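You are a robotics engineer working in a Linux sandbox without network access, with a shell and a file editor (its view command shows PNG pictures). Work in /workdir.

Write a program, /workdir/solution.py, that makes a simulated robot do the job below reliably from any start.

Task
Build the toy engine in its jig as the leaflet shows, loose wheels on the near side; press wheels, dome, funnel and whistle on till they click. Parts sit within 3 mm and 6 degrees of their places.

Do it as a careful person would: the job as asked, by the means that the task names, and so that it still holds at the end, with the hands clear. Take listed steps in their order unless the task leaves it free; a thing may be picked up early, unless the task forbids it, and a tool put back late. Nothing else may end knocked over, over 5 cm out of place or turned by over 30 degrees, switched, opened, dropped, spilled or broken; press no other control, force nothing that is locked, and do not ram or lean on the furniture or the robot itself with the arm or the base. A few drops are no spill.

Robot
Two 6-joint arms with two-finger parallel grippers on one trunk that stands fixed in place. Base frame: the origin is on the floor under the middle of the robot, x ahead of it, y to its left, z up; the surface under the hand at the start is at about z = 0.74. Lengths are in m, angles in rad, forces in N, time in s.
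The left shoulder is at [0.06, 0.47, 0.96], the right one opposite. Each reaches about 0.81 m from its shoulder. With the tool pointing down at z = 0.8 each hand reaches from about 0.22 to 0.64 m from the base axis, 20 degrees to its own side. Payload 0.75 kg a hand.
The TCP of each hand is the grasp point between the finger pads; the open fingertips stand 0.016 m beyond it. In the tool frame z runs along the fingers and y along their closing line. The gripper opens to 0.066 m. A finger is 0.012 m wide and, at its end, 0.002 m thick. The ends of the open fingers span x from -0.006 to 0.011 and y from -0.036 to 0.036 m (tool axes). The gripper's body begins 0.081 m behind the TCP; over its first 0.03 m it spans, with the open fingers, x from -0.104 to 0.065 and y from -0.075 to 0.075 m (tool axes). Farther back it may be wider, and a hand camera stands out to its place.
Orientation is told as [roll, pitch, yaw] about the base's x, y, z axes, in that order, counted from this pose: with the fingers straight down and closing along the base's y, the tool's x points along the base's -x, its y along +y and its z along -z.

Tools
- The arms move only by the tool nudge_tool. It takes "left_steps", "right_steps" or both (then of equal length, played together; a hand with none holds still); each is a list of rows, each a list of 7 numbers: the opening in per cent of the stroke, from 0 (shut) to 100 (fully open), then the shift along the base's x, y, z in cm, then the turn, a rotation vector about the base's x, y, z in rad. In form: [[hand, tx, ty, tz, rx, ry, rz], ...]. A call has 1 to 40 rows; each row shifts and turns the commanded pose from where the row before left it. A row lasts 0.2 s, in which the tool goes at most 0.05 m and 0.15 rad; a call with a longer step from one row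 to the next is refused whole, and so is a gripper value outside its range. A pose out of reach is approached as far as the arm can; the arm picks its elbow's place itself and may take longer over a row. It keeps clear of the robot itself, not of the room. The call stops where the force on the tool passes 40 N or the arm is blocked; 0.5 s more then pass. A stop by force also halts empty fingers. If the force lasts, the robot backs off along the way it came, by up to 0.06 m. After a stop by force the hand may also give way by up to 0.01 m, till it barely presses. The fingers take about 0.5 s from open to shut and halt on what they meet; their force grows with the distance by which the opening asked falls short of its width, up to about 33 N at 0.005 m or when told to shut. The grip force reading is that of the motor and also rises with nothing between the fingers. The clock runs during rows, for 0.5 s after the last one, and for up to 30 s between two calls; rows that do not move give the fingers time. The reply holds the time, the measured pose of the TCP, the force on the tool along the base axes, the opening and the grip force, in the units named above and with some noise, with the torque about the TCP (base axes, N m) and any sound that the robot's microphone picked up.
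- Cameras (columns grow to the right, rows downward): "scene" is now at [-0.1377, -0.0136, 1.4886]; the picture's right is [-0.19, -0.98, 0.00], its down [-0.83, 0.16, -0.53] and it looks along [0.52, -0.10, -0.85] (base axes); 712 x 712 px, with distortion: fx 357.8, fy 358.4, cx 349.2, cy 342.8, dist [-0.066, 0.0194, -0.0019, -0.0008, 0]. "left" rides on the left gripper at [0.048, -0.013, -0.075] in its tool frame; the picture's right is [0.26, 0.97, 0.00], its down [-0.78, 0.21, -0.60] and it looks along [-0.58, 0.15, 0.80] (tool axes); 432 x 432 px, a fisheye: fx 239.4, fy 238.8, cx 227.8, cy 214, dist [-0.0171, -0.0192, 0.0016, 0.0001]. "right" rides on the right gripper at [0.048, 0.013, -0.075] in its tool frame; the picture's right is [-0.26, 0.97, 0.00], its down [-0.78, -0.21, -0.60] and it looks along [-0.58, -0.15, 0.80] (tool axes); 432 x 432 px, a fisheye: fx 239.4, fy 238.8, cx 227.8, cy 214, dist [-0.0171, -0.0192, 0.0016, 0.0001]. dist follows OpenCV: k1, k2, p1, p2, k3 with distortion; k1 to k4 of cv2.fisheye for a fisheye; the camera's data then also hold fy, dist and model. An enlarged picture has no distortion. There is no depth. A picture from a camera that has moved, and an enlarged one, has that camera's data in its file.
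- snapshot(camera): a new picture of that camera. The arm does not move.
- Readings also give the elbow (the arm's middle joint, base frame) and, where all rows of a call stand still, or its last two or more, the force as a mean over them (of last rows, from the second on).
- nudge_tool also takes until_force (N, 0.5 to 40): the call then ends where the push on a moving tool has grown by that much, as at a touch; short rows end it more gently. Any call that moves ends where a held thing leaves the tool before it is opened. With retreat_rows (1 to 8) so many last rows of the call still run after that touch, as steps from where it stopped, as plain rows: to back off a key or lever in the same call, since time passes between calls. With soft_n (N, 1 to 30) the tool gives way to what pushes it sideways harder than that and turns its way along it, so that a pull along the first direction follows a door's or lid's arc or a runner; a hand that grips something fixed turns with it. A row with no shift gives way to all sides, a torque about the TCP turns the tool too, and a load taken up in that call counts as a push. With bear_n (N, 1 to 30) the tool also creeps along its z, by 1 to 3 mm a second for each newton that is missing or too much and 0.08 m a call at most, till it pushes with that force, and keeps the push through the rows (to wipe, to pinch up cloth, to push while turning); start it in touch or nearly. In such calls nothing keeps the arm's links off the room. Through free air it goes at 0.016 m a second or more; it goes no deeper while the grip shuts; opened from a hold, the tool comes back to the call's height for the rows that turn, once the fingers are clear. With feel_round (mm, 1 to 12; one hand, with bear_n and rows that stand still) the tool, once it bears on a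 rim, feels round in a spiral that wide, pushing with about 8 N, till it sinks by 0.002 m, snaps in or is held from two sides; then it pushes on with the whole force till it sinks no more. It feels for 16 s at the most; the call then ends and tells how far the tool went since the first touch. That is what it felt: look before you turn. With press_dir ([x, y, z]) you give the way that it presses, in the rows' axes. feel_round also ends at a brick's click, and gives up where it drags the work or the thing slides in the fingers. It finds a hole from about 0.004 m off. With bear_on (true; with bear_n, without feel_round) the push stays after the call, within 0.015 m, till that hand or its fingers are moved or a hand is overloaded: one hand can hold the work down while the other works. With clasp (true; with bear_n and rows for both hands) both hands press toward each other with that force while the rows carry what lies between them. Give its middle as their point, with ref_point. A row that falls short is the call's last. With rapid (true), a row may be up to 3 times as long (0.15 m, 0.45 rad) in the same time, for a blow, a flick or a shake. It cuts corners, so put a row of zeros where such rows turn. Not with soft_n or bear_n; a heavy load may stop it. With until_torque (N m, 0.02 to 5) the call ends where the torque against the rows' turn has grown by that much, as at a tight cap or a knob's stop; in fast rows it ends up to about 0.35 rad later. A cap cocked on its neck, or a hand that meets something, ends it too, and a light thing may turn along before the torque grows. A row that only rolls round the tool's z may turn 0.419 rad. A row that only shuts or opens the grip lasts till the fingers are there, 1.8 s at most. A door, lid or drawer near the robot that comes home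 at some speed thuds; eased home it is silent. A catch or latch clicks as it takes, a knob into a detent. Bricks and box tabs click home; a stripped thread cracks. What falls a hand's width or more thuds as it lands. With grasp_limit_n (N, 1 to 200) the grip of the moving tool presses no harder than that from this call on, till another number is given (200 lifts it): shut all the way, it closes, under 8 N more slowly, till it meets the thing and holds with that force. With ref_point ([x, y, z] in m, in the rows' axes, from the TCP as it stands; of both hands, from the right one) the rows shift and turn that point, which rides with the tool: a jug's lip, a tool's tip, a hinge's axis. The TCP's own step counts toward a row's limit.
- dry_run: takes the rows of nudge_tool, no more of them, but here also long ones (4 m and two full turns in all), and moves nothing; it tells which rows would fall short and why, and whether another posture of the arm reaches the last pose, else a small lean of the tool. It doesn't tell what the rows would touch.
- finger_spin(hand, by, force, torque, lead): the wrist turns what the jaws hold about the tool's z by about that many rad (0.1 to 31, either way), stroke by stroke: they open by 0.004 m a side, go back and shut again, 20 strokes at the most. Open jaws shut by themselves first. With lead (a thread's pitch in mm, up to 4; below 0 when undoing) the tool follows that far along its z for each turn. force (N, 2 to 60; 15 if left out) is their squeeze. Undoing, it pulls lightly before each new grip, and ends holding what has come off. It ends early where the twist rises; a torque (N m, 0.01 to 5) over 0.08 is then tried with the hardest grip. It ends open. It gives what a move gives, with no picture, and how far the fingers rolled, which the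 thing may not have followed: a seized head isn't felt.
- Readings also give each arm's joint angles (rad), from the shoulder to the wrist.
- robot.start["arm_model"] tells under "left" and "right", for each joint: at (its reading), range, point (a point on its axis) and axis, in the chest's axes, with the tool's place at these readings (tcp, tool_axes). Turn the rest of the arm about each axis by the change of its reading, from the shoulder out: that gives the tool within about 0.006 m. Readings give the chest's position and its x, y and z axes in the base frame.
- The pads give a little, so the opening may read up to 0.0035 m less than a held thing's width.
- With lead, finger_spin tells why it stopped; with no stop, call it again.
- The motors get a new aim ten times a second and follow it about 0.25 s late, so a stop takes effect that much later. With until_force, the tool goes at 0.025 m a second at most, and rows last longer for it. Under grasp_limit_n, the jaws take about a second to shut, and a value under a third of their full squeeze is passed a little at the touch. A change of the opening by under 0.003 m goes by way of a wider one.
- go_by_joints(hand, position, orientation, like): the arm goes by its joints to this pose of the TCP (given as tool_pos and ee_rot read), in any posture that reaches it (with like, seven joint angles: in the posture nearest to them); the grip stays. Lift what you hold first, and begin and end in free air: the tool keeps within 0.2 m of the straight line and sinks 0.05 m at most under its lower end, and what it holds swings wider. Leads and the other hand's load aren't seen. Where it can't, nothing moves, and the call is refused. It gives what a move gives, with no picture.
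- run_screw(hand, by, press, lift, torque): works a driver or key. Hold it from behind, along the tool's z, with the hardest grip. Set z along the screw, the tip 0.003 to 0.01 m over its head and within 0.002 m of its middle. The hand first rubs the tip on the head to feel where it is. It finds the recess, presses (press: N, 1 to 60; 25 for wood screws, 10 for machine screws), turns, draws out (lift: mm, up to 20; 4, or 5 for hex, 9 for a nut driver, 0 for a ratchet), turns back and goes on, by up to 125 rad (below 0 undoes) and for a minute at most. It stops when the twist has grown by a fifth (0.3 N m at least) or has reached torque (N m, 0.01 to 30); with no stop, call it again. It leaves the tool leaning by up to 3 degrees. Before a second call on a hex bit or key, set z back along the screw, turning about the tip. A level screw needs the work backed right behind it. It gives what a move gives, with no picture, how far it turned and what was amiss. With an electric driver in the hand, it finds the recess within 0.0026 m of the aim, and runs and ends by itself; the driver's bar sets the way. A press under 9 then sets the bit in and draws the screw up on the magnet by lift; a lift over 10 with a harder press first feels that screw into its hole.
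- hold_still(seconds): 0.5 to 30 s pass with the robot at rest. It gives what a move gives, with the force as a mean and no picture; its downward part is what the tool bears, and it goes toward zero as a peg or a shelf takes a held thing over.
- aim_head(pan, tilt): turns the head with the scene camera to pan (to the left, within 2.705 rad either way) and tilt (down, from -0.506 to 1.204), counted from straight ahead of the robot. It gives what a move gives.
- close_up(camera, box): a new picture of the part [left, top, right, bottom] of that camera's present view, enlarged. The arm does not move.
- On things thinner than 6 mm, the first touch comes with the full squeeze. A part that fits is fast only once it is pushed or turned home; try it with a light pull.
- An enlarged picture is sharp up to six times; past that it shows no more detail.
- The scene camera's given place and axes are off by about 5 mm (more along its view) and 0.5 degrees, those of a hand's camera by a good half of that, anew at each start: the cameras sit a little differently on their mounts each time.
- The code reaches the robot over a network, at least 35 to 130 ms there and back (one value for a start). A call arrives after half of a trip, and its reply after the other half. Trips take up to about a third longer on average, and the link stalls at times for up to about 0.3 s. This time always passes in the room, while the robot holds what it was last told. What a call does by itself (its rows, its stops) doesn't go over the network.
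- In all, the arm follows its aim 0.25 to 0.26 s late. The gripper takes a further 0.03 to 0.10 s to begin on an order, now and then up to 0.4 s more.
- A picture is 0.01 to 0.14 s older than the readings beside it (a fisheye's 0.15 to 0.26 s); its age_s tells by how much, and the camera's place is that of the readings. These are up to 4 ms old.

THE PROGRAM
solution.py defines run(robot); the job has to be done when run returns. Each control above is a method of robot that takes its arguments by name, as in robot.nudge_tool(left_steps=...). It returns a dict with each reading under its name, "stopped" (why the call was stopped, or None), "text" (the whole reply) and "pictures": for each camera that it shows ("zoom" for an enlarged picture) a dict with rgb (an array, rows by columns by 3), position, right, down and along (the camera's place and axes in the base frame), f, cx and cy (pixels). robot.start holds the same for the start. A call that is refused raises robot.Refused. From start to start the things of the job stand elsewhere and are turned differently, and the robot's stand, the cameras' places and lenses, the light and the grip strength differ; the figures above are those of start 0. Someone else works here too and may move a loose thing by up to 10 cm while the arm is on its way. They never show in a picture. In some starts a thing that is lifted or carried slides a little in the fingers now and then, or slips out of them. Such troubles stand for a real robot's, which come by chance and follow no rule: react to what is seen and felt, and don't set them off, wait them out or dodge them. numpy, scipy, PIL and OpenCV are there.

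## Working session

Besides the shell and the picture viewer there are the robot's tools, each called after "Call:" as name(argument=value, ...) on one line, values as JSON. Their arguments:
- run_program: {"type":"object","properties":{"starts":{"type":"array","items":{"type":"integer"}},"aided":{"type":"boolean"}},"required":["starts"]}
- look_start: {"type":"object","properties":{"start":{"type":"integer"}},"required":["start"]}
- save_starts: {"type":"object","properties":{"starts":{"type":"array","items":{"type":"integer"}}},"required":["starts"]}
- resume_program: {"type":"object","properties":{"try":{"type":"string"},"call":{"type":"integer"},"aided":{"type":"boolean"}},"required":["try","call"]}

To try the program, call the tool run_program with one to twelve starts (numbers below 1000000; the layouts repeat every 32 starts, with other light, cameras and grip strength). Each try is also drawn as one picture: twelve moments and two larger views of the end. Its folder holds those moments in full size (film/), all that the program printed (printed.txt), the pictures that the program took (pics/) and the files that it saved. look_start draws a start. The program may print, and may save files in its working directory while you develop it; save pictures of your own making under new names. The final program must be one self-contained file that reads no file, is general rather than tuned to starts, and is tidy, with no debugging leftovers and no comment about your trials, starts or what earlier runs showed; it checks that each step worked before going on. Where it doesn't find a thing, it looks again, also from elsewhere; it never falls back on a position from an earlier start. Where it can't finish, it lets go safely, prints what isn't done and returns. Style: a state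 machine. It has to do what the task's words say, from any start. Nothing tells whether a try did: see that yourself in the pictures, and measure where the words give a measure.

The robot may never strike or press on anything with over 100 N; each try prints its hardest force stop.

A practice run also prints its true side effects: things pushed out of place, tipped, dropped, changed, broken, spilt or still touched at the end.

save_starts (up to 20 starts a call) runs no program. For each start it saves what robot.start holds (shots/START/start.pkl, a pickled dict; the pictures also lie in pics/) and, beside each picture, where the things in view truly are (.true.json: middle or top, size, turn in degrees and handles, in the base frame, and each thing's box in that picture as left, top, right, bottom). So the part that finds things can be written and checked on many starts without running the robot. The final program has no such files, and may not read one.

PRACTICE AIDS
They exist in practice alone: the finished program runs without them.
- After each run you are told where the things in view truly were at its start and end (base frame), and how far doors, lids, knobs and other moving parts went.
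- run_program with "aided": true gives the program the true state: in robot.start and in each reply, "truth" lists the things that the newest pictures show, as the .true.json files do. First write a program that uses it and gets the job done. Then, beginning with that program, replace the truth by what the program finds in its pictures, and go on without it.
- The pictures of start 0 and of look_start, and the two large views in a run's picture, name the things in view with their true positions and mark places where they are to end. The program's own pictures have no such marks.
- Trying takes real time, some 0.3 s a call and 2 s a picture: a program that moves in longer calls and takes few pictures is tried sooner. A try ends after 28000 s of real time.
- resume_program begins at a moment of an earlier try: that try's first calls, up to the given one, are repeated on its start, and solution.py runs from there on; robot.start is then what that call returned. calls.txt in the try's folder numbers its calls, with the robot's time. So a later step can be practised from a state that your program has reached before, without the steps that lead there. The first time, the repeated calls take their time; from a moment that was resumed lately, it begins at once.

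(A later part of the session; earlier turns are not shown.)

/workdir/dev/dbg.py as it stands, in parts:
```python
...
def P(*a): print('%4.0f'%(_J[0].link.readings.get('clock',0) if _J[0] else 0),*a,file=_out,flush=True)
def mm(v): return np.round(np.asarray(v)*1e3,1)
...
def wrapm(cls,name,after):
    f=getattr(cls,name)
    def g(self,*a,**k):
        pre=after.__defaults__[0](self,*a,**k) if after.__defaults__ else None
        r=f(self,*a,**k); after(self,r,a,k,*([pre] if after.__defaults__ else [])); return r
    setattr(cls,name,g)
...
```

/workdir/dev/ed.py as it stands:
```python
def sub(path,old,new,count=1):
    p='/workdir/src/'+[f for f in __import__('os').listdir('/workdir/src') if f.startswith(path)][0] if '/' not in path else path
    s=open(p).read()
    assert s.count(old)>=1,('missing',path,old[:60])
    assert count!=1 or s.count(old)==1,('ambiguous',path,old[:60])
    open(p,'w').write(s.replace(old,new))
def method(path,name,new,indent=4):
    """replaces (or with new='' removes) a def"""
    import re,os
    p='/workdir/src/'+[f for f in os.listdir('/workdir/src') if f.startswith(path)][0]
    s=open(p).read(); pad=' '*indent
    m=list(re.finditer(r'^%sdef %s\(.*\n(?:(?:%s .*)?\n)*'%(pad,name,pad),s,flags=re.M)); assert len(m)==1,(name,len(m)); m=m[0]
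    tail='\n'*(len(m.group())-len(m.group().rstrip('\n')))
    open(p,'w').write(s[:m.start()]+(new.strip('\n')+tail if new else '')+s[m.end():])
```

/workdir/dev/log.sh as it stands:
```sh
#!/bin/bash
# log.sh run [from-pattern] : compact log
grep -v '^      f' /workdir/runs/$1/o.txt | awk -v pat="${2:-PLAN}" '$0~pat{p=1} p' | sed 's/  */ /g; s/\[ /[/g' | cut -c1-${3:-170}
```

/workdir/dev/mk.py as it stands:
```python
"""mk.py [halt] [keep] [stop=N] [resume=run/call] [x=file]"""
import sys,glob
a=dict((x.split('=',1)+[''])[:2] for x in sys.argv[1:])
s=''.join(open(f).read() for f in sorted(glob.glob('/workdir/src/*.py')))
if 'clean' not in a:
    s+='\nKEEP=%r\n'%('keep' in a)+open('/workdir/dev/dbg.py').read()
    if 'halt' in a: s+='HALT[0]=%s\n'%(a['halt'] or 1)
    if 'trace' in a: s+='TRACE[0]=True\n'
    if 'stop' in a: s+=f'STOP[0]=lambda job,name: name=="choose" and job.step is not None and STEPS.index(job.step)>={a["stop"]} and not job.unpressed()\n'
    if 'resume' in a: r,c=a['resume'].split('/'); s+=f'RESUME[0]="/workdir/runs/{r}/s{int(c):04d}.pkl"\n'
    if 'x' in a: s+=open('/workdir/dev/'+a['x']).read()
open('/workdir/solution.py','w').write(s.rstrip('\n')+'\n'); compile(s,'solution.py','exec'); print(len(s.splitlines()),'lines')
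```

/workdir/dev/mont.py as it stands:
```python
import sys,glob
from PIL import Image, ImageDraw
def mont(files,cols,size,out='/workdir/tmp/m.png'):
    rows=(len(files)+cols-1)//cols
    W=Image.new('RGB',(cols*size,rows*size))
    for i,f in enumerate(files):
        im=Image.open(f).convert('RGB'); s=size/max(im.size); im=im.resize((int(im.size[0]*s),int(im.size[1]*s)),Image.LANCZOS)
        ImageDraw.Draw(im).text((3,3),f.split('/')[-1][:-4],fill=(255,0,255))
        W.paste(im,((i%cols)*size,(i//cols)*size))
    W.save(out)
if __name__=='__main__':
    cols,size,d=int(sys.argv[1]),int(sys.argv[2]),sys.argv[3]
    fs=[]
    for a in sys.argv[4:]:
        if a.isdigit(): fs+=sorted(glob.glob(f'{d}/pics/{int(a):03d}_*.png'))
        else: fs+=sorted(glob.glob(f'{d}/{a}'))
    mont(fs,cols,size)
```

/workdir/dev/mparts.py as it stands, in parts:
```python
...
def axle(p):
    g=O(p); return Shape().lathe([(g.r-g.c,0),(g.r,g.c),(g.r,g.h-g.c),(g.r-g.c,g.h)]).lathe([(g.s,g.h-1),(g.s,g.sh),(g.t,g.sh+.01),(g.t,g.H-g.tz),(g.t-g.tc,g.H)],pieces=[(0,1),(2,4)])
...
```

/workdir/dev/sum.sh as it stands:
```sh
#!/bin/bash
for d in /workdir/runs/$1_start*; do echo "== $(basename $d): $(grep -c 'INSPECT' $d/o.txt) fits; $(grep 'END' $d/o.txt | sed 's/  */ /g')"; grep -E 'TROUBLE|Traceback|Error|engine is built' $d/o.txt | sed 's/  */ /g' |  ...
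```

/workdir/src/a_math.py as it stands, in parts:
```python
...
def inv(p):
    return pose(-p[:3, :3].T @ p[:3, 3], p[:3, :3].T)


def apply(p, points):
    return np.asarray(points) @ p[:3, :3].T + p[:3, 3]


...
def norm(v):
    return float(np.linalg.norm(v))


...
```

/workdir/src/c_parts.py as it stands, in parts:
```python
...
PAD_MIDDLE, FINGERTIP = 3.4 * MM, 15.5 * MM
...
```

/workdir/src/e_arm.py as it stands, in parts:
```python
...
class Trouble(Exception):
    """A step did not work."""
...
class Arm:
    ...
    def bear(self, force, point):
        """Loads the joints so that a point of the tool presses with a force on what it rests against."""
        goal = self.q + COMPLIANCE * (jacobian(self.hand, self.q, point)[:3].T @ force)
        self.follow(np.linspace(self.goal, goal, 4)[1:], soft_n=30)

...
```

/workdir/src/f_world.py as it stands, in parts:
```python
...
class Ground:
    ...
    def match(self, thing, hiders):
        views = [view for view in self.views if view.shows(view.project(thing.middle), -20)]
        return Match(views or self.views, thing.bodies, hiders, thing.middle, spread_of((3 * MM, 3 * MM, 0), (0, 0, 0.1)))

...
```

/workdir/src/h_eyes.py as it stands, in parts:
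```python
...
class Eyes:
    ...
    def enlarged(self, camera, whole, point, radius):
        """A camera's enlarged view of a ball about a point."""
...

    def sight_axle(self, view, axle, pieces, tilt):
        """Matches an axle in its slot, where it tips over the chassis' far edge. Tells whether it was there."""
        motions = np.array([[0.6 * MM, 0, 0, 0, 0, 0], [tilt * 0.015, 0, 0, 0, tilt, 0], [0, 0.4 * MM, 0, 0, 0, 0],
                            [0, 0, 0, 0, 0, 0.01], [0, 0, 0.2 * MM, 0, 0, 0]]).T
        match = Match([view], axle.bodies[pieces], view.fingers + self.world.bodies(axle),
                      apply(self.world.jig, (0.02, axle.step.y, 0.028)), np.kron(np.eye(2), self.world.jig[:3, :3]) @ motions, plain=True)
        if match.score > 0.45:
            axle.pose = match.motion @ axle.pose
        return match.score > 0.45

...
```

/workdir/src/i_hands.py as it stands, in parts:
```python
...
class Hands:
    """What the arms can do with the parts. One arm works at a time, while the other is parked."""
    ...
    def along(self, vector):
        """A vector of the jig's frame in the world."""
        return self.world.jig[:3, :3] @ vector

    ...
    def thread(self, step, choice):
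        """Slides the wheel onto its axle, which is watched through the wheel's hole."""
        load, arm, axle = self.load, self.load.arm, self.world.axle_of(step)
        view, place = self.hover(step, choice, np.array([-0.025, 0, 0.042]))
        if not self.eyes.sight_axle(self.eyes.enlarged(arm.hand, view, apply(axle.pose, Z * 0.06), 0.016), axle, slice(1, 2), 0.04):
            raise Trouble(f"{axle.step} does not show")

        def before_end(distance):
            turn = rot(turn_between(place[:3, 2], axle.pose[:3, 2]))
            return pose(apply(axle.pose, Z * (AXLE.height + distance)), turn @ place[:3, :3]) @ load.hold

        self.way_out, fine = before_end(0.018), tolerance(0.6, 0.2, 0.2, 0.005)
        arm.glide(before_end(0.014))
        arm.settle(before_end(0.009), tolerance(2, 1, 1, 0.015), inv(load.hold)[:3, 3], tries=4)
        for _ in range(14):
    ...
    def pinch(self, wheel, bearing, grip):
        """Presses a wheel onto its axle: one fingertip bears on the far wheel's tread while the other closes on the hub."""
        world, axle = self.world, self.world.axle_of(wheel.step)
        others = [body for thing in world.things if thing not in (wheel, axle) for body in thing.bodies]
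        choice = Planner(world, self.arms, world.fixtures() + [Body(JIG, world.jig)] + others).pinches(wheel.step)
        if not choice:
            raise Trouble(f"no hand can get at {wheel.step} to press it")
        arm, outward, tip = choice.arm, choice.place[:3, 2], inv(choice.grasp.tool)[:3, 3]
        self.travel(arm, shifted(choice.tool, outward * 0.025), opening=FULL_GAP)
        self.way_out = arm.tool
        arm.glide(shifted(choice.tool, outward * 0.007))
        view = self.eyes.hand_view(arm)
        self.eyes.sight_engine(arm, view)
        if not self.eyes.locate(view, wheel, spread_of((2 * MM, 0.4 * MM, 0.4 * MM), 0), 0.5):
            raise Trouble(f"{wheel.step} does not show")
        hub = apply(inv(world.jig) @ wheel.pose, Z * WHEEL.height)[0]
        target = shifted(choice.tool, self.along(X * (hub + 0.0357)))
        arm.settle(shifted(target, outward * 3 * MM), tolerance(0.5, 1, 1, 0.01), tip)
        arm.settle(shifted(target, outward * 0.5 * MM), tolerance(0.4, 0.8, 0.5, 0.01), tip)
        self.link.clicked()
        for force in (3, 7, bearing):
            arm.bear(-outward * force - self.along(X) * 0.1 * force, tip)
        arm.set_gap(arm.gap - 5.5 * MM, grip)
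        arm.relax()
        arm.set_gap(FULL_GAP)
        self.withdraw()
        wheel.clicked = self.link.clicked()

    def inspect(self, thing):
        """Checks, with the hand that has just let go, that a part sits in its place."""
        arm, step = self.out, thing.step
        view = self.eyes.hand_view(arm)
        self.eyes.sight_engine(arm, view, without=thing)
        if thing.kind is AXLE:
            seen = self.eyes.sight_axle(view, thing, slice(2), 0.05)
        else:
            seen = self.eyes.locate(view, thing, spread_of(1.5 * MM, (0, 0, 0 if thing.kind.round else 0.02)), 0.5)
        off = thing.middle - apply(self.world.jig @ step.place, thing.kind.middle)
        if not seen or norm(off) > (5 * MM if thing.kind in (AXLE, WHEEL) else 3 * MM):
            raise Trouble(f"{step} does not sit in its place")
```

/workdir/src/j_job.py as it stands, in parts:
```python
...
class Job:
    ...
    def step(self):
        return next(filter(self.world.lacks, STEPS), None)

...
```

```bash
cd /workdir; cat > tmp/e.py <<'EOF'
import sys; sys.path.insert(0,'/workdir/dev')
from ed import *
sub('i','''        for force in (3, 7, bearing):
            arm.bear(-outward * force - self.along(X) * 0.1 * force, tip)
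''','''        for force, drag in ((2, 1), (4, 3.5), (4, 3.5), (8, 4), (bearing, 4)):
            arm.bear(-outward * force - self.along(X) * drag, tip)
''')
sub('i','''        if not self.eyes.sight_axle(self.eyes.enlarged(arm.hand, view, apply(axle.pose, Z * 0.06), 0.016), axle, slice(1, 2), 0.04):
            raise Trouble(f"{axle.step} does not show")
''','''        self.eyes.sight_axle(self.eyes.enlarged(arm.hand, view, apply(axle.pose, Z * 0.06), 0.016), axle, slice(1, 2), 0.04, 0.24)
''')
sub('h','def sight_axle(self, view, axle, pieces, tilt):','def sight_axle(self, view, axle, pieces, tilt, least):')
sub('h','''        if match.score > 0.45:
            axle.pose = match.motion @ axle.pose
        return match.score > 0.45''','''        if match.score > least:
            axle.pose = match.motion @ axle.pose
        return match.score > least''')
sub('i','slice(2), 0.05)','slice(2), 0.05, 0.4)')
EOF
python3 tmp/e.py
cat > dev/x2.py <<'EOF'
W=[None]
def TW():
    j=_J[0]; p=apply(j.world.jig,(0,W[0].step.y,.033)); out=[]
    for name,dx in (('axle',0),('loose',-.028)):
        t=[x for x in j.link.readings['truth'] if name in x['name'] and norm(np.array(x['centre'])-p-(dx,0,0))<.025]
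        out+=[(round(x['centre'][0]*1e3),round(x['centre'][2]*1e3),x['tilt']) for x in t]
    return out
def tips(a):
    J=inv(_J[0].world.jig)@a.tool; t=[apply(J,(PAD_MIDDLE,s*a.gap/2,FINGERTIP)) for s in (1,-1)]; t.sort(key=lambda v:-v[0]); return mm(np.r_[t[0][::2],t[1][::2]])
_p=Hands.pinch
def pinch(s,w,*a): W[0]=w; _p(s,w,*a); P('PINCH',w.step,w.clicked,TW()); W[0]=None
Hands.pinch=pinch
wrapm(Arm,'bear',lambda s,r,a,k: W[0] and P('T',a[0].round(),tips(s),TW()))
wrapm(Arm,'set_gap',lambda s,r,a,k: W[0] and P('T gap',mm(s.gap),tips(s),TW()))
wrapm(Arm,'settle',lambda s,r,a,k: W[0] and P('T set',tips(s),TW()))
_restore=restore
def restore(robot,path):
    job,state=_restore(robot,path); job.__dict__.setdefault('unsure',False); job.world.__dict__.setdefault('latest',None); return job,state
EOF
python3 dev/mk.py halt=3 stop=6 x=x2.py resume=034_start13/406
```

```text
2361 lines
```

Call:
resume_program(try="034_start13", call=406, aided=true)

```text
start 13: the program ran to its end; ended at 1530 s after 546 calls; force stops 0; side effects: en footplate on the floor; picture: runs/040_start13/film.png
truly, at the start (base frame, m): wheeled axle middle [0.521, 0.085, 0.773], turned 59.0 degrees; walnut keeper middle [0.228, 0.248, 0.749], turned -87.0 degrees; wheeled axle middle [0.607, 0.161, 0.773], turned -73.0 degrees; walnut keeper middle [0.528, -0.009, 0.749], turned 97.0 degrees; wheeled axle middle [0.496, 0.303, 0.773], turned 138.0 degrees; walnut keeper middle [0.396, 0.279, 0.749], turned -31.0 degrees; yellow buffer beam middle [0.3, 0.057, 0.75], turned 52.0 degrees; yellow buffer beam middle [0.231, 0.13, 0.75], turned -135.0 degrees; walnut footplate middle [0.294, -0.124, 0.745], turned 112.0 degrees; green boiler middle [0.502, -0.281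, 0.762], turned -173.0 degrees; black smokebox middle [0.332, -0.361, 0.762], turned -68.0 degrees; blue cab middle [0.455, -0.374, 0.773], turned -129.0 degrees; white cab roof middle [0.585, -0.1, 0.745], turned 117.0 degrees; loose red wheel middle [0.313, 0.128, 0.746], turned -58.0 degrees; loose red wheel middle [0.431, 0.155, 0.746], turned 2.0 degrees; loose red wheel middle [0.455, 0.392, 0.746], turned 88.0 degrees
truly, at the end (base frame, m): wheeled axle middle [0.589, -0.588, 0.773], turned -65.0 degrees; walnut keeper middle [0.228, 0.248, 0.749], turned -87.0 degrees; wheeled axle middle [0.477, -0.043, 0.773], turned 148.0 degrees; walnut keeper middle [0.532, -0.01, 0.749], turned 98.0 degrees; wheeled axle middle [0.217, -0.442, 0.773], turned -112.0 degrees; walnut keeper middle [0.396, 0.279, 0.749], turned -31.0 degrees; yellow buffer beam middle [0.3, 0.057, 0.75], turned 52.0 degrees; yellow buffer beam middle [0.231, 0.13, 0.75], turned -135.0 degrees; green boiler middle [0.39, -0.501, 0.762], turned -179.0 degrees; black smokebox middle [0.332, -0.361, 0.762], turned -68.0 degrees; blue cab middle [0.331, 0.126, 0.773], turned -30.0 degrees; white cab roof middle [0.585, -0.1, 0.745], turned 117.0 degrees; loose red wheel middle [0.399, 0.0, 0.761], turned 91.0 degrees; loose red wheel middle [0.4, -0.1, 0.761], turned 93.0 degrees; loose red wheel middle [0.4, -0.048, 0.761], turned 86.0 degrees; yellow dome middle [0.531, -0.3, 0.752], turned 14.0 degrees
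Setback: the wheel at +0 mm did not click.
Setback: the footplate does not lie as it was set down.
Setback: there is no way to fit the axle at +52 mm.
```

```bash
cd /workdir; d=$(ls -d runs/* | tail -1); grep -E ' T |PINCH|TROUBLE|heard|locate|Error|END' $d/o.txt | sed 's/  */ /g; s/\[ /[/g; s/, /,/g' | cut -c5-200
```

```text
 locate wheel v116 0.74/42 True [-5.5 -0.6 -1.8 0. 0. 0. ]
 T set [22.3 57.5 -40.2 36. ] [(400,761,90)]
 T set [22.8 55. -39.6 33.4] [(400,761,90)]
 T [-1. 0. -2.] [21.4 53.2 -41. 31.6] [(400,761,90)]
 T [-3. 0. -4.] [20.9 50.7 -41.7 29.2] [(400,761,90)]
 T [-3. 0. -4.] [20.8 49. -41.8 27.4] [(400,761,90)]
 T [-4. 0. -8.] [20.9 49. -41.5 27. ] [(400,761,90)]
 T [-4. 0. -12.] [21. 49. -41.4 26.7] [(400,761,90)]
 T gap 62.2 [20.8 48.8 -37.7 27.7] [(400,761,90)]
 T [0. 0. 0.] [21.4 49.7 -35.8 28.7] [(401,761,87)]
 T gap 66.0 [23.8 50.7 -38.2 28. ] [(400,761,90)]
 PINCH the wheel at +0 mm False [(400,761,90)]
 TROUBLE the wheel at +0 mm did not click
 locate boiler v127 1.00/117 True [2.9 -5.9 -0.6 0. 0. 7. ]
 locate boiler v128 1.00/150 True [-0.1 0.1 0.3 0. 0. 1.6]
 locate boiler v130 1.00/143 True [-0.7 -0.1 0.4 0. 0. 3.1]
 locate whistle v131 1.00/29 True [0.6 -3.4 2. 0. 0. 0. ]
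 locate whistle v132 0.98/39 True [-0.3 -0.1 0.7 0. 0. 0. ]
 locate whistle v134 1.00/39 True [1.7 1.9 1.5 0. 0. 0. ]
 locate axle v135 0.99/57 True [1.9 -0.1 -1.3 0. 0. 0. ]
 locate axle v136 0.92/74 True [-0.5 -0.6 1. 0. 0. 0. ]
 locate axle v138 1.00/69 True [0. -0.1 0.1 0. 0. 0. ]
 locate axle v139 0.94/48 True [1.2 0.5 -2. 0. 0. 0. ]
 locate axle v140 0.93/56 True [-0.2 -0.1 -0.2 0. 0. 0. ]
 locate axle v142 1.00/57 True [-1.5 -1. 0.7 0. 0. 0. ]
 locate footplate v143 1.00/146 True [-2.4 -5.5 0.6 0. 0. -3.3]
 locate footplate v144 1.00/164 True [0.4 -0.2 0.1 0. 0. -1.6]
 locate footplate v146 1.00/161 True [-0.7 0.7 0.3 0. 0. -3.9]
 locate footplate v147 1.00/147 True [0.1 0.2 -0.1 0. 0. -0.5]
 locate footplate v148 1.00/165 True [0.1 -0.1 0.1 0. 0. -0.9]
 locate footplate v156 1.00/147 True [0. -0. -0.1 -0. 0. 5. ]
 locate footplate v157 1.00/165 True [-0.2 -0.2 -0. -0. -0. 0.6]
 locate footplate v159 1.00/163 True [-1.2 0.5 0.8 0. 0. 8.1]
 locate footplate v160 1.00/89 True [-0.8 0.1 -0.3 0. 0. 0. ]
 locate footplate v161 0.99/95 True [0.2 -0.3 -0. 0. 0. -0.3]
 locate footplate v169 1.00/158 True [-0.2 -0.7 -2.2 0. 0. -5.2]
 locate footplate v170 0.99/173 True [-0. 0.2 0.1 -0. -0. -0.5]
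 locate footplate v172 1.00/171 True [1.6 -0.4 -0.3 0. 0. 7.7]
 locate footplate v173 1.00/155 True [0.2 -0.1 -0.8 0. 0. 1.6]
 locate footplate v174 0.99/172 True [0.1 -0. 0.3 0. 0. -0. ]
 locate footplate v182 0.99/151 True [3.8 -9.9 -1. 0. 0. -2.7]
 locate footplate v183 1.00/164 True [-0.3 -0.1 0.2 0. 0. 0.3]
 locate footplate v185 1.00/162 True [-1.1 0.5 0.8 0. 0. -0.5]
 locate footplate v186 1.00/85 True [-0.7 -0. -0.2 0. 0. -0.5]
 locate footplate v187 1.00/96 True [0.1 -0.2 -0. 0. 0. -0.3]
 locate cab v195 1.00/102 True [1.9 -7.9 0.5 0. 0. -39.2]
 locate cab v196 0.96/128 True [-0.2 -0.2 0.2 0. 0. -1.5]
 locate cab v198 1.00/121 True [0.9 0.7 0.4 0. 0. -7.7]
 locate footplate v199 1.00/147 True [1.5 -0.2 -2.5 0. 0. 15.9]
 locate footplate v200 1.00/160 True [-0.1 0.3 -0.1 -0. -0. -1. ]
 locate footplate v202 0.99/156 True [-0.1 1.3 0.7 0. 0. 1.9]
 locate footplate v203 1.00/86 True [0.3 0.3 -0.2 0. 0. 1.7]
 locate footplate v204 1.00/96 True [0.1 -0.2 0.1 0. 0. -1. ]
 locate dome v212 1.00/35 True [-3.1 -10.8 -0.3 0. 0. 0. ]
 locate dome v213 1.00/44 True [0. 0.3 0.9 0. 0. 0. ]
 locate dome v215 1.00/42 True [0.9 0.5 -0.1 0. 0. 0. ]
 locate footplate v216 0.99/159 True [-1.3 0.4 -0.8 0. 0. 4.7]
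 locate footplate v217 0.99/174 True [-0.2 0.1 0. 0. -0. -0.5]
 locate footplate v219 1.00/170 True [-0.7 0.9 1. 0. 0. 3.7]
 locate footplate v220 1.00/85 True [-0.6 -0. -0.3 0. 0. 0.4]
 locate footplate v221 1.00/95 True [-0.1 -0.2 -0. 0. 0. -1.7]
 locate footplate v229 1.00/147 True [0.1 0.3 -0.4 0. -0. 0.1]
 locate footplate v230 1.00/160 True [0.4 0.3 0. 0. 0. -1.2]
 #906 nudge_tool heard: thud,thud
 locate footplate v232 0.09/154 False [0. 0. 0. 0. 0. 0.]
 TROUBLE the footplate does not lie as it was set down
 TROUBLE there is no way to fit the axle at +52 mm
 END calls 952 views 249 real 1295 cpu 270
```

```bash
cd /workdir; grep -E 'PLAN|survey|TROUBLE' runs/040_start13/o.txt | sed 's/  */ /g; s/\[ /[/g; s/, /,/g; s/array//g' | cut -c5-200
```

```text
 TROUBLE the wheel at +0 mm did not click
 survey missing [] fallen []
 PLAN s436 [the axle at +52 mm] boiler at [502. -278.] right lean 0>0 w 50.0 cost 0.0+0.0 to [394. -503.] 12s
 PLAN s464 [the axle at +52 mm] whistle at [521. -177.] right lean 0>0 w 19.6 cost 0.0+0.0 to [614. -503.] 11s
 PLAN s486 [the axle at +52 mm] axle at [497. -49.] right lean 12>12 w 8.0 cost 0.2+0.1 to [534. -503.] 11s
 PLAN s509 [the axle at +52 mm] axle at [492. 2.] right lean 24>24 w 8.0 cost 0.5+0.3 to [254. -278.] 10s
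 PLAN s532 [the axle at +52 mm] footplate at [299. -121.] right lean 0>0 w 58.0 cost 0.0+0.1 to [566. -241.] 9s
 PLAN s556 [the axle at +52 mm] footplate at [566. -240.] right lean 0>0 w 58.0 cost 0.1+0.1 RAKE 10s
 survey missing [] fallen []
 PLAN s582 [the axle at +52 mm] footplate at [565. -240.] right lean 0>0 w 58.0 cost 0.1+0.0 to [283. -132.] 9s
 PLAN s606 [the axle at +52 mm] footplate at [282. -132.] right lean 0>0 w 58.0 cost 0.0+0.0 RAKE 9s
 survey missing [] fallen []
 PLAN s632 [the axle at +52 mm] footplate at [283. -131.] right lean 11>12 w 58.0 cost 0.1+0.2 to [618. -614.] 10s
 PLAN s654 [the axle at +52 mm] footplate at [620. -615.] right lean 0>0 w 58.0 cost 0.0+0.0 RAKE 10s
 survey missing [] fallen []
 PLAN s683 [the axle at +52 mm] footplate at [616. -605.] right lean 0>0 w 58.0 cost 0.2+0.0 to [275. -187.] 8s
 PLAN s710 [the axle at +52 mm] footplate at [274. -186.] right lean 0>0 w 58.0 cost 0.0+0.0 RAKE 9s
 survey missing [] fallen [('axle',([242.,-397.,754.]))]
 PLAN s736 [the axle at +52 mm] cab at [456. -369.] right lean 24>24 w 52.0 cost 0.4+0.4 to [334. 122.] 11s
 PLAN s760 [the axle at +52 mm] footplate at [271. -184.] right lean 12>12 w 58.0 cost 0.2+0.3 to [399. -314.] 10s
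 PLAN s788 [the axle at +52 mm] footplate at [399. -313.] right lean 0>0 w 58.0 cost 0.0+0.0 RAKE 11s
 survey missing [] fallen [('axle',([242.,-397.,754.]))]
 PLAN s812 [the axle at +52 mm] dome at [234. -469.] right lean 30>30 w 28.0 cost 0.8+0.5 to [534. -303.] 8s
 PLAN s836 [the axle at +52 mm] footplate at [402. -314.] right lean 12>12 w 58.0 cost 0.2+0.1 to [278. -231.] 7s
 PLAN s860 [the axle at +52 mm] footplate at [277. -230.] right lean 0>0 w 58.0 cost 0.0+0.0 RAKE 7s
 survey missing [] fallen []
 PLAN s886 [the axle at +52 mm] footplate at [277. -230.] right lean 12>12 w 58.0 cost 0.2+0.5 to [620. -726.] 10s
 TROUBLE the footplate does not lie as it was set down
 survey missing ['footplate'] fallen []
 TROUBLE there is no way to fit the axle at +52 mm
```

View /workdir/runs/040_start13/film.png

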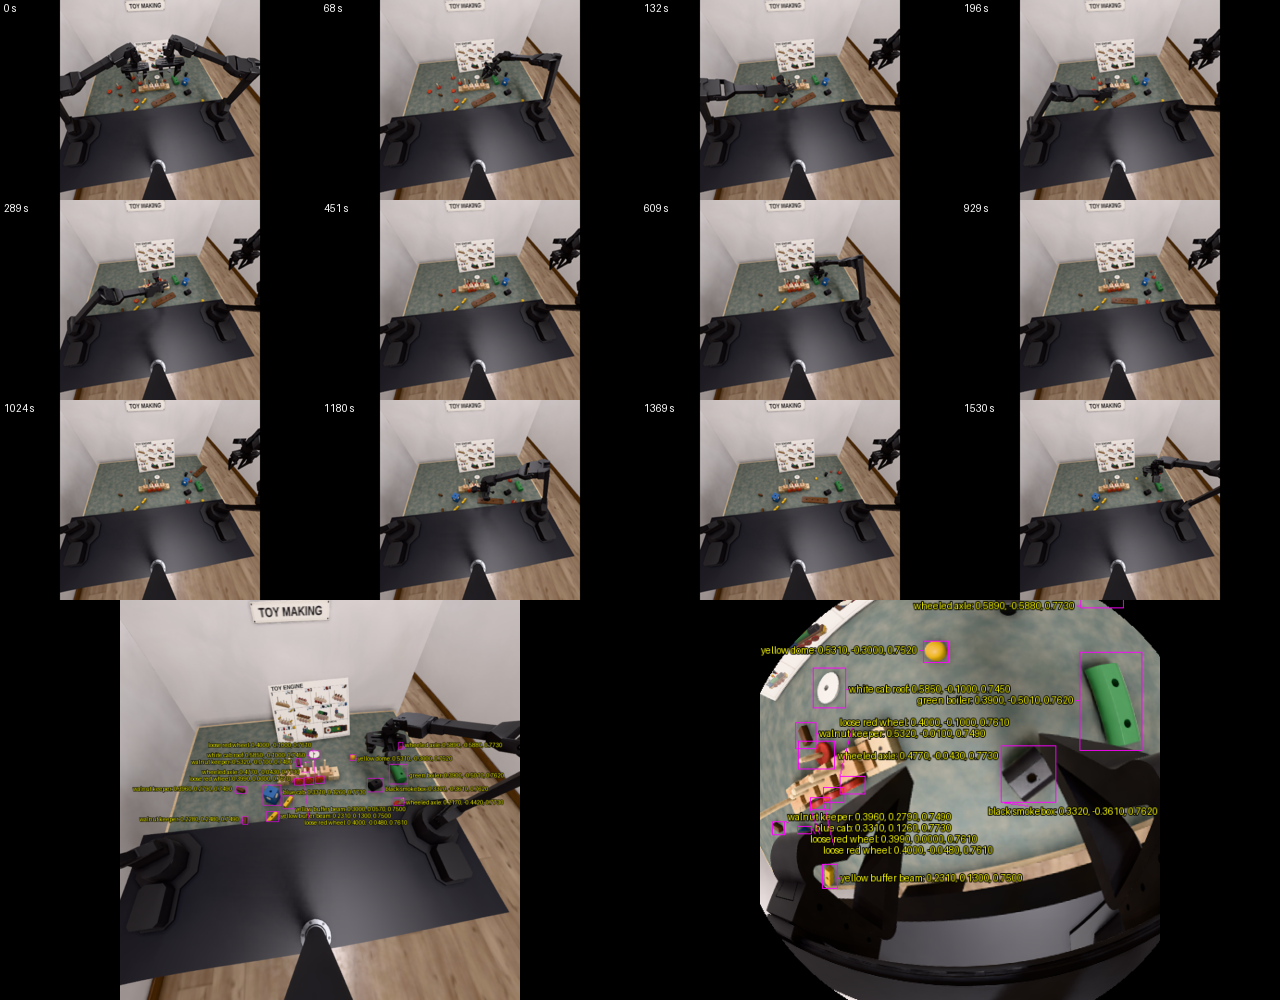

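Call:
run_program(starts=[5,13,2,9,7,4], aided=true)

```text
start 5: the program ran to its end; ended at 771 s after 586 calls; force stops 0; side effects: en keeper2 is still touched; picture: runs/041_start5/film.png
truly, at the start (base frame, m): wheeled axle middle [0.278, 0.414, 0.773], turned -28.0 degrees; walnut keeper middle [0.596, 0.196, 0.749], turned 84.0 degrees; wheeled axle middle [0.232, 0.303, 0.773], turned -97.0 degrees; walnut keeper middle [0.347, 0.292, 0.749], turned 25.0 degrees; wheeled axle middle [0.498, 0.184, 0.773], turned 42.0 degrees; walnut keeper middle [0.247, 0.163, 0.749], turned -153.0 degrees; yellow buffer beam middle [0.595, 0.28, 0.75], turned 6.0 degrees; yellow buffer beam middle [0.255, 0.096, 0.75], turned -30.0 degrees; walnut footplate middle [0.34, 0.071, 0.745], turned -83.0 degrees; green boiler middle [0.58, -0.105, 0.762], turned -90.0 degrees; black smokebox middle [0.313, -0.252, 0.762], turned -66.0 degrees; blue cab middle [0.429, -0.333, 0.773], turned -97.0 degrees; white cab roof middle [0.565, 0.077, 0.745], turned 39.0 degrees; loose red wheel middle [0.422, 0.281, 0.746], turned -44.0 degrees; loose red wheel middle [0.397, 0.362, 0.746], turned 59.0 degrees; loose red wheel middle [0.257, 0.495, 0.746], turned 179.0 degrees
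truly, at the end (base frame, m): wheeled axle middle [0.43, 0.051, 0.773], turned -90.0 degrees; walnut keeper middle [0.429, 0.049, 0.825], turned 89.0 degrees; wheeled axle middle [0.433, -0.001, 0.773], turned -89.0 degrees; walnut keeper middle [0.43, 0.103, 0.788], turned 91.0 degrees; yellow buffer beam middle [0.595, 0.28, 0.75], turned 6.0 degrees; yellow buffer beam middle [0.255, 0.096, 0.75], turned -30.0 degrees; walnut footplate middle [0.34, 0.071, 0.745], turned -83.0 degrees; green boiler middle [0.58, -0.105, 0.762], turned -90.0 degrees; black smokebox middle [0.313, -0.252, 0.762], turned -66.0 degrees; blue cab middle [0.429, -0.333, 0.773], turned -97.0 degrees; white cab roof middle [0.565, 0.077, 0.745], turned 39.0 degrees; loose red wheel middle [0.404, -0.002, 0.772], turned -90.0 degrees; loose red wheel middle [0.403, 0.103, 0.773], turned 91.0 degrees; loose red wheel middle [0.403, 0.051, 0.773], turned -90.0 degrees; yellow dome middle [0.249, -0.358, 0.752], turned 157.0 degrees; black funnel middle [0.391, -0.158, 0.762], turned -73.0 degrees
Setback: the axle at -52 mm does not show through the wheel.
Setback: the keeper at +0 mm does not go in.
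Setback: there is no place to put the keeper down.

start 13: the program ran to its end; ended at 893 s after 735 calls; force stops 0; side effects: en keeper3 is still touched; picture: runs/041_start13/film.png
truly, at the start (base frame, m): wheeled axle middle [0.521, 0.085, 0.773], turned 59.0 degrees; walnut keeper middle [0.228, 0.248, 0.749], turned -87.0 degrees; wheeled axle middle [0.607, 0.161, 0.773], turned -73.0 degrees; walnut keeper middle [0.528, -0.009, 0.749], turned 97.0 degrees; wheeled axle middle [0.496, 0.303, 0.773], turned 138.0 degrees; walnut keeper middle [0.396, 0.279, 0.749], turned -31.0 degrees; yellow buffer beam middle [0.3, 0.057, 0.75], turned 52.0 degrees; yellow buffer beam middle [0.231, 0.13, 0.75], turned -135.0 degrees; walnut footplate middle [0.294, -0.124, 0.745], turned 112.0 degrees; green boiler middle [0.502, -0.281, 0.762], turned -173.0 degrees; black smokebox middle [0.332, -0.361, 0.762], turned -68.0 degrees; blue cab middle [0.455, -0.374, 0.773], turned -129.0 degrees; white cab roof middle [0.585, -0.1, 0.745], turned 117.0 degrees; loose red wheel middle [0.313, 0.128, 0.746], turned -58.0 degrees; loose red wheel middle [0.431, 0.155, 0.746], turned 2.0 degrees; loose red wheel middle [0.455, 0.392, 0.746], turned 88.0 degrees
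truly, at the end (base frame, m): wheeled axle middle [0.431, -0.049, 0.773], turned -90.0 degrees; walnut keeper middle [0.329, 0.124, 0.749], turned -120.0 degrees; wheeled axle middle [0.43, -0.101, 0.773], turned -90.0 degrees; walnut keeper middle [0.528, -0.009, 0.749], turned 97.0 degrees; wheeled axle middle [0.429, 0.003, 0.773], turned 89.0 degrees; walnut keeper middle [0.427, 0.004, 0.807], turned 91.0 degrees; yellow buffer beam middle [0.3, 0.057, 0.75], turned 52.0 degrees; yellow buffer beam middle [0.231, 0.13, 0.75], turned -135.0 degrees; walnut footplate middle [0.294, -0.124, 0.745], turned 112.0 degrees; green boiler middle [0.502, -0.281, 0.762], turned -173.0 degrees; black smokebox middle [0.332, -0.361, 0.762], turned -68.0 degrees; blue cab middle [0.455, -0.374, 0.773], turned -129.0 degrees; white cab roof middle [0.585, -0.1, 0.745], turned 117.0 degrees; loose red wheel middle [0.402, 0.003, 0.773], turned -91.0 degrees; loose red wheel middle [0.403, -0.101, 0.773], turned 90.0 degrees; loose red wheel middle [0.403, -0.049, 0.773], turned 90.0 degrees
Setback: the axle at +0 mm does not show through the wheel.
Setback: the keeper is not in the fingers as it was.
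Setback: the keeper at +52 mm does not go in.

start 2: the program ran to its end; ended at 582 s after 344 calls; force stops 0; side effects: none; picture: runs/041_start2/film.png
truly, at the start (base frame, m): wheeled axle middle [0.457, 0.4, 0.773], turned 84.0 degrees; walnut keeper middle [0.491, 0.021, 0.749], turned -24.0 degrees; wheeled axle middle [0.237, 0.131, 0.773], turned 111.0 degrees; walnut keeper middle [0.35, 0.175, 0.749], turned 2.0 degrees; wheeled axle middle [0.608, 0.422, 0.773], turned 151.0 degrees; walnut keeper middle [0.245, 0.276, 0.749], turned -30.0 degrees; yellow buffer beam middle [0.511, 0.128, 0.75], turned -133.0 degrees; yellow buffer beam middle [0.439, 0.504, 0.75], turned -76.0 degrees; walnut footplate middle [0.35, -0.026, 0.745], turned 87.0 degrees; green boiler middle [0.519, -0.059, 0.762], turned -2.0 degrees; black smokebox middle [0.432, -0.339, 0.762], turned 95.0 degrees; blue cab middle [0.286, -0.398, 0.773], turned 4.0 degrees; white cab roof middle [0.557, -0.368, 0.745], turned -17.0 degrees; loose red wheel middle [0.626, 0.309, 0.746], turned -55.0 degrees; loose red wheel middle [0.359, 0.344, 0.746], turned 138.0 degrees; loose red wheel middle [0.331, 0.454, 0.746], turned -172.0 degrees
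truly, at the end (base frame, m): wheeled axle middle [0.43, 0.049, 0.773], turned 90.0 degrees; walnut keeper middle [0.491, 0.021, 0.749], turned -24.0 degrees; wheeled axle middle [0.485, 0.102, 0.773], turned 149.0 degrees; walnut keeper middle [0.35, 0.175, 0.749], turned 2.0 degrees; wheeled axle middle [0.429, -0.003, 0.774], turned 89.0 degrees; walnut keeper middle [0.245, 0.276, 0.749], turned -30.0 degrees; yellow buffer beam middle [0.511, 0.128, 0.75], turned -133.0 degrees; yellow buffer beam middle [0.439, 0.504, 0.75], turned -76.0 degrees; walnut footplate middle [0.35, -0.026, 0.745], turned 87.0 degrees; green boiler middle [0.519, -0.059, 0.762], turned -2.0 degrees; black smokebox middle [0.432, -0.339, 0.762], turned 95.0 degrees; blue cab middle [0.286, -0.398, 0.773], turned 4.0 degrees; white cab roof middle [0.557, -0.368, 0.745], turned -17.0 degrees; loose red wheel middle [0.626, 0.309, 0.746], turned -55.0 degrees; loose red wheel middle [0.359, 0.344, 0.746], turned 138.0 degrees; loose red wheel middle [0.399, 0.049, 0.772], turned 89.0 degrees
Setback: the axle at +52 mm does not sit in its place.
Setback: the axle is not where it was.
Setback: there is no way to fit the wheel at +52 mm.

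start 9: the program ran to its end; ended at 933 s after 677 calls; force stops 0; side effects: en keeper3 is still touched; picture: runs/041_start9/film.png
truly, at the start (base frame, m): wheeled axle middle [0.5, -0.075, 0.773], turned 104.0 degrees; walnut keeper middle [0.231, 0.092, 0.749], turned 104.0 degrees; wheeled axle middle [0.265, 0.292, 0.773], turned -165.0 degrees; walnut keeper middle [0.453, 0.183, 0.749], turned 105.0 degrees; wheeled axle middle [0.447, 0.402, 0.773], turned 13.0 degrees; walnut keeper middle [0.498, 0.236, 0.749], turned -51.0 degrees; yellow buffer beam middle [0.291, 0.199, 0.75], turned -139.0 degrees; yellow buffer beam middle [0.355, 0.423, 0.75], turned 75.0 degrees; walnut footplate middle [0.278, -0.145, 0.745], turned -91.0 degrees; green boiler middle [0.568, -0.319, 0.762], turned 9.0 degrees; black smokebox middle [0.252, -0.37, 0.762], turned -126.0 degrees; blue cab middle [0.493, -0.45, 0.773], turned 51.0 degrees; white cab roof middle [0.352, -0.315, 0.745], turned -87.0 degrees; loose red wheel middle [0.494, 0.076, 0.746], turned -79.0 degrees; loose red wheel middle [0.301, 0.108, 0.746], turned -118.0 degrees; loose red wheel middle [0.339, 0.302, 0.746], turned 137.0 degrees
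truly, at the end (base frame, m): wheeled axle middle [0.43, -0.101, 0.773], turned -90.0 degrees; walnut keeper middle [0.231, 0.092, 0.749], turned 104.0 degrees; wheeled axle middle [0.43, -0.048, 0.773], turned -90.0 degrees; walnut keeper middle [0.428, -0.049, 0.788], turned 90.0 degrees; wheeled axle middle [0.43, -0.153, 0.773], turned 90.0 degrees; walnut keeper middle [0.43, -0.099, 0.822], turned -90.0 degrees; yellow buffer beam middle [0.291, 0.199, 0.75], turned -139.0 degrees; yellow buffer beam middle [0.355, 0.423, 0.75], turned 75.0 degrees; walnut footplate middle [0.278, -0.145, 0.745], turned -91.0 degrees; green boiler middle [0.568, -0.319, 0.762], turned 9.0 degrees; black smokebox middle [0.252, -0.37, 0.762], turned -126.0 degrees; blue cab middle [0.493, -0.45, 0.773], turned 51.0 degrees; white cab roof middle [0.352, -0.315, 0.745], turned -87.0 degrees; loose red wheel middle [0.403, -0.153, 0.773], turned 90.0 degrees; loose red wheel middle [0.403, -0.101, 0.773], turned -90.0 degrees; loose red wheel middle [0.402, -0.048, 0.773], turned 90.0 degrees
Setback: the keeper at +52 mm does not go in.
Setback: the keeper at +52 mm does not sit in its place.
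Setback: the keeper is not in the fingers as it was.

start 7: the program ran to its end; ended at 484 s after 341 calls; force stops 0; side effects: en wheel2 is still touched; picture: runs/041_start7/film.png
truly, at the start (base frame, m): wheeled axle middle [0.311, 0.381, 0.773], turned -77.0 degrees; walnut keeper middle [0.563, 0.323, 0.749], turned -35.0 degrees; wheeled axle middle [0.55, 0.216, 0.773], turned -31.0 degrees; walnut keeper middle [0.568, 0.38, 0.749], turned 115.0 degrees; wheeled axle middle [0.71, 0.392, 0.773], turned 23.0 degrees; walnut keeper middle [0.621, 0.316, 0.749], turned -14.0 degrees; yellow buffer beam middle [0.291, 0.584, 0.75], turned -118.0 degrees; yellow buffer beam middle [0.392, 0.174, 0.75], turned -170.0 degrees; walnut footplate middle [0.303, 0.012, 0.745], turned -94.0 degrees; green boiler middle [0.611, 0.115, 0.762], turned 127.0 degrees; black smokebox middle [0.591, -0.149, 0.762], turned 48.0 degrees; blue cab middle [0.333, -0.376, 0.773], turned 179.0 degrees; white cab roof middle [0.604, -0.339, 0.745], turned 136.0 degrees; loose red wheel middle [0.4, 0.268, 0.746], turned -57.0 degrees; loose red wheel middle [0.423, 0.356, 0.746], turned 92.0 degrees; loose red wheel middle [0.51, 0.437, 0.746], turned 15.0 degrees
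truly, at the end (base frame, m): wheeled axle middle [0.478, 0.151, 0.774], turned -90.0 degrees; walnut keeper middle [0.563, 0.323, 0.749], turned -35.0 degrees; wheeled axle middle [0.479, 0.1, 0.774], turned -90.0 degrees; walnut keeper middle [0.568, 0.38, 0.749], turned 115.0 degrees; wheeled axle middle [0.478, 0.048, 0.773], turned -90.0 degrees; walnut keeper middle [0.621, 0.316, 0.749], turned -14.0 degrees; yellow buffer beam middle [0.291, 0.584, 0.75], turned -118.0 degrees; yellow buffer beam middle [0.392, 0.174, 0.75], turned -170.0 degrees; walnut footplate middle [0.303, 0.012, 0.745], turned -94.0 degrees; green boiler middle [0.611, 0.115, 0.762], turned 127.0 degrees; black smokebox middle [0.591, -0.149, 0.762], turned 48.0 degrees; blue cab middle [0.333, -0.376, 0.773], turned 179.0 degrees; white cab roof middle [0.604, -0.339, 0.745], turned 136.0 degrees; loose red wheel middle [0.4, 0.268, 0.746], turned -57.0 degrees; loose red wheel middle [0.431, 0.101, 0.775], turned 90.0 degrees; loose red wheel middle [0.51, 0.437, 0.746], turned 15.0 degrees
Setback: the axle at +0 mm does not show through the wheel.
Setback: the axle at +0 mm does not show through the wheel.
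Setback: the axle at +0 mm does not show through the wheel.

start 4: the program ran to its end; ended at 719 s after 546 calls; force stops 0; side effects: en wheel2 is still touched; picture: runs/041_start4/film.png
truly, at the start (base frame, m): wheeled axle middle [0.247, 0.157, 0.773], turned 136.0 degrees; walnut keeper middle [0.268, -0.26, 0.749], turned 47.0 degrees; wheeled axle middle [0.458, 0.253, 0.773], turned -13.0 degrees; walnut keeper middle [0.398, 0.063, 0.749], turned -20.0 degrees; wheeled axle middle [0.42, 0.345, 0.773], turned 151.0 degrees; walnut keeper middle [0.548, -0.02, 0.749], turned -146.0 degrees; yellow buffer beam middle [0.236, 0.067, 0.75], turned -17.0 degrees; yellow buffer beam middle [0.594, -0.122, 0.75], turned 84.0 degrees; walnut footplate middle [0.324, -0.086, 0.745], turned -95.0 degrees; green boiler middle [0.668, -0.414, 0.762], turned -119.0 degrees; black smokebox middle [0.242, -0.592, 0.762], turned 157.0 degrees; blue cab middle [0.583, -0.182, 0.773], turned -75.0 degrees; white cab roof middle [0.489, -0.497, 0.745], turned 30.0 degrees; loose red wheel middle [0.506, 0.12, 0.746], turned 81.0 degrees; loose red wheel middle [0.333, 0.111, 0.746], turned -104.0 degrees; loose red wheel middle [0.578, 0.094, 0.746], turned -13.0 degrees
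truly, at the end (base frame, m): wheeled axle middle [0.428, -0.203, 0.773], turned -88.0 degrees; walnut keeper middle [0.268, -0.26, 0.749], turned 47.0 degrees; wheeled axle middle [0.429, -0.098, 0.774], turned 64.0 degrees; walnut keeper middle [0.398, 0.063, 0.749], turned -20.0 degrees; wheeled axle middle [0.429, -0.151, 0.774], turned 87.0 degrees; walnut keeper middle [0.548, -0.02, 0.749], turned -146.0 degrees; yellow buffer beam middle [0.236, 0.067, 0.75], turned -17.0 degrees; yellow buffer beam middle [0.594, -0.122, 0.75], turned 84.0 degrees; walnut footplate middle [0.324, -0.086, 0.745], turned -95.0 degrees; green boiler middle [0.668, -0.414, 0.762], turned -119.0 degrees; black smokebox middle [0.242, -0.592, 0.762], turned 157.0 degrees; blue cab middle [0.583, -0.182, 0.773], turned -75.0 degrees; white cab roof middle [0.489, -0.497, 0.745], turned 30.0 degrees; loose red wheel middle [0.506, 0.12, 0.746], turned 81.0 degrees; loose red wheel middle [0.39, -0.151, 0.775], turned 14.0 degrees; loose red wheel middle [0.578, 0.094, 0.746], turned -13.0 degrees
Setback: the axle at +0 mm does not show through the wheel.
Setback: the axle at +0 mm does not sit in its place.
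Setback: the axle at +0 mm does not show through the wheel.
```

```bash
cd /workdir; dev/sum.sh 041; awk 'NR%4==0' tmp/mon.txt | head; grep -h PINCH runs/041*/o.txt | cut -c1-120
```

```text
== 041_start13: 6 fits;  893 END calls 735 views 166 real 941 cpu 73
 362 TROUBLE the axle at +0 mm does not show through the wheel
 777 TROUBLE the keeper is not in the fingers as it was
 893 TROUBLE the keeper at +52 mm does not go in
== 041_start2: 4 fits;  582 END calls 344 views 102 real 596 cpu 63
 294 TROUBLE the axle at +52 mm does not sit in its place
 411 TROUBLE the axle is not where it was
 582 TROUBLE there is no way to fit the wheel at +52 mm
== 041_start4: 7 fits;  719 END calls 546 views 116 real 790 cpu 71
 421 TROUBLE the axle at +0 mm does not show through the wheel
 504 TROUBLE the axle at +0 mm does not sit in its place
 719 TROUBLE the axle at +0 mm does not show through the wheel
== 041_start5: 7 fits;  771 END calls 586 views 142 real 826 cpu 65
 446 TROUBLE the axle at -52 mm does not show through the wheel
 770 TROUBLE the keeper at +0 mm does not go in
 771 TROUBLE there is no place to put the keeper down
== 041_start7: 3 fits;  483 END calls 341 views 94 real 550 cpu 48
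 357 TROUBLE the axle at +0 mm does not show through the wheel
 426 TROUBLE the axle at +0 mm does not show through the wheel
 483 TROUBLE the axle at +0 mm does not show through the wheel
== 041_start9: 7 fits;  932 END calls 677 views 157 real 975 cpu 77
 780 TROUBLE the keeper at +52 mm does not go in
 858 TROUBLE the keeper at +52 mm does not sit in its place
 932 TROUBLE the keeper is not in the fingers as it was
00:33:30 1306 0 1.41
00:37:30 1464 0 0.41
00:41:30 1015 0 0.79
00:45:30 867 0 0.11
 622 PINCH the wheel at +0 mm True [(431, 773, 90), (403, 773, 90)]
 652 PINCH the wheel at -52 mm True [(431, 773, 90), (404, 773, 90)]
 677 PINCH the wheel at +52 mm False [(434, 773, 90), (405, 772, 90)]
 700 PINCH the wheel at +52 mm True [(432, 773, 90), (405, 773, 90)]
 553 PINCH the wheel at +52 mm True [(430, 773, 90), (402, 773, 90)]
 581 PINCH the wheel at +0 mm True [(431, 773, 90), (404, 773, 90)]
 620 PINCH the wheel at -52 mm False [(434, 773, 90), (405, 772, 90)]
 648 PINCH the wheel at -52 mm False [(434, 773, 90), (405, 772, 90)]
 640 PINCH the wheel at -52 mm True [(431, 773, 90), (404, 773, 90)]
 665 PINCH the wheel at +52 mm True [(431, 773, 90), (403, 773, 90)]
 692 PINCH the wheel at +0 mm True [(432, 773, 90), (404, 773, 90)]
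```

```bash
cd /workdir; for s in 13 5 7 4; do dev/log.sh 041_start$s | grep -B7 'does not show through' | grep -E 'bore|axle v' | head -5; echo; done; dev/log.sh 041_start2 | grep -B16 'does not sit' | head -18
```

```text
 349 axle v50 0.85/395 True tip [-33.7 0.1 34.3] tilt 2.3
 353 bore v52 0.62/113 True tip in wheel [0.7 -0.8 -9.9] in jig [-33.6 0.2 34.8]
 355 bore v54 0.62/172 True tip in wheel [-0.1 0.3 -5.6] in jig [-33.5 0.3 35.1]
 357 bore v56 0.64/143 True tip in wheel [0.2 -1.2 -2. ] in jig [-33.4 0.3 34.8]
 360 bore v58 0.64/165 True tip in wheel [0.5 -0.1 -1.9] in jig [-33.3 0.2 34.8]

 442 axle v95 0.29/378 True tip [-31.8 -51.8 38.1] tilt 6.1
 446 bore v97 0.44/147 False tip in wheel [-0.6 0.3 -9.4] in jig [-31.8 -51.8 38.1]

 342 axle v48 0.74/409 True tip [-33.1 0.6 35.4] tilt 3.1
 348 bore v50 0.53/139 True tip in wheel [-1.1 -0.6 -8.3] in jig [-33. 0.5 35.6]
 350 bore v52 0.46/150 True tip in wheel [0.3 0.3 -5. ] in jig [-32.9 0.3 35.7]
 352 bore v54 0.46/126 True tip in wheel [1.8 -0.2 -1.9] in jig [-32.8 0.4 35.5]
 355 bore v56 0.32/171 False tip in wheel [-1.1 0.1 -1.2] in jig [-32.8 0.4 35.5]

 417 axle v54 0.10/375 False tip [-33.3 -0.8 34.1] tilt 1.4
 421 bore v56 0.17/77 False tip in wheel [0.7 -0.6 -10.3] in jig [-33.3 -0.8 34.1]
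 708 axle v108 0.76/432 True tip [-33. -0.5 36. ] tilt 3.7
 712 bore v110 0.46/101 True tip in wheel [0.9 -0.4 -10.1] in jig [-32.7 -0.8 36.4]
 714 bore v112 0.51/155 True tip in wheel [-0.9 -0.5 -6.4] in jig [-32.5 -0.8 36.3]

 270 engine v38 0.91/287 [-0.2 -0.2 0. ]
 270 held v39 0.77/302 True [0.5 -0.1 -0.4 -5.1 3.4 2.8] gap 6.8
 271 adv True n 1 end 49.5 miss [1.1 -1.3 -48.3 -10.5 -9.1 -1.8] lag [-1.5 0.4 -0.7]
 273 settle n 3 [-0.3 0.9 0.6 1. -0.9 2.4]
 276 adv True n 4 end 42.0 miss [0.3 -1.3 -41.1 -2.4 -3.3 1.9] lag [-1. -0.1 0.1]
 280 adv True n 4 end 13.5 miss [-0. -0.6 -12.6 1.6 -0.3 -2. ] lag [-1.1 0.7 -1. ]
 282 settle n 3 [-0.6 0.4 1.2 8.8 1.2 -4.2]
 286 adv True n 4 end 6.0 miss [0.5 -0.3 -5.6 -1.9 -1.5 -1.6] lag [-1.4 -0. -1. ]
 286 adv True n 1 end 3.0 miss [0.3 -0.8 -2.8 -3.9 -0.2 -2.2] lag [-1.7 0.6 -1.3]
 290 settle n 3 [-1.2 0.8 -1.7 5.5 -3.9 2.3]
 291 bear [-6. 0.01 0. ] moved [0.2 -0.2 0.1] F [-0.4, 1.4, -3.2]
 292 gap 24.9 -> 24.6
 293 INSPECT call 137 real 281
 293 TRUE the axle at +52 mm [(array([55., -2., 0.]), 0)]
 294 engine v40 0.90/206 [0.4 -0.7 0.4]
 294 axle v40 0.29/114 False tip [-34. 52. 33.] tilt 0.0
 294 TROUBLE the axle at +52 mm does not sit in its place
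```

```bash
cd /workdir; dev/log.sh 041_start13 | grep -B2 'does not show through' | head -3;  dev/log.sh 041_start4 | grep -B3 'does not show through' | tail -4; python3 - <<'EOF'
import sys; sys.path.insert(0,'dev')
from mont import mont
r='/workdir/runs/041_start'
mont([r+'13/v058.jpg',r+'13/v060.jpg',r+'5/v095.jpg',r+'5/v097.jpg',r+'7/v050.jpg',r+'7/v054.jpg',r+'7/v056.jpg',r+'4/v054.jpg',r+'4/v056.jpg',r+'4/v110.jpg',r+'4/v112.jpg',r+'4/v114.jpg'],4,340)
EOF
```

```text
 360 bore v58 0.64/165 True tip in wheel [0.5 -0.1 -1.9] in jig [-33.3 0.2 34.8]
 362 bore v60 0.39/196 False tip in wheel [-0.3 0.9 -1.5] in jig [-33.3 0.2 34.8]
 362 TROUBLE the axle at +0 mm does not show through the wheel
 714 bore v112 0.51/155 True tip in wheel [-0.9 -0.5 -6.4] in jig [-32.5 -0.8 36.3]
 716 bore v114 0.45/117 True tip in wheel [0.2 1.2 -3.2] in jig [-32.2 -0.9 36.1]
 719 bore v116 0.42/157 False tip in wheel [0.2 -0.9 -1.8] in jig [-32.2 -0.9 36.1]
 719 TROUBLE the axle at +0 mm does not show through the wheel
```

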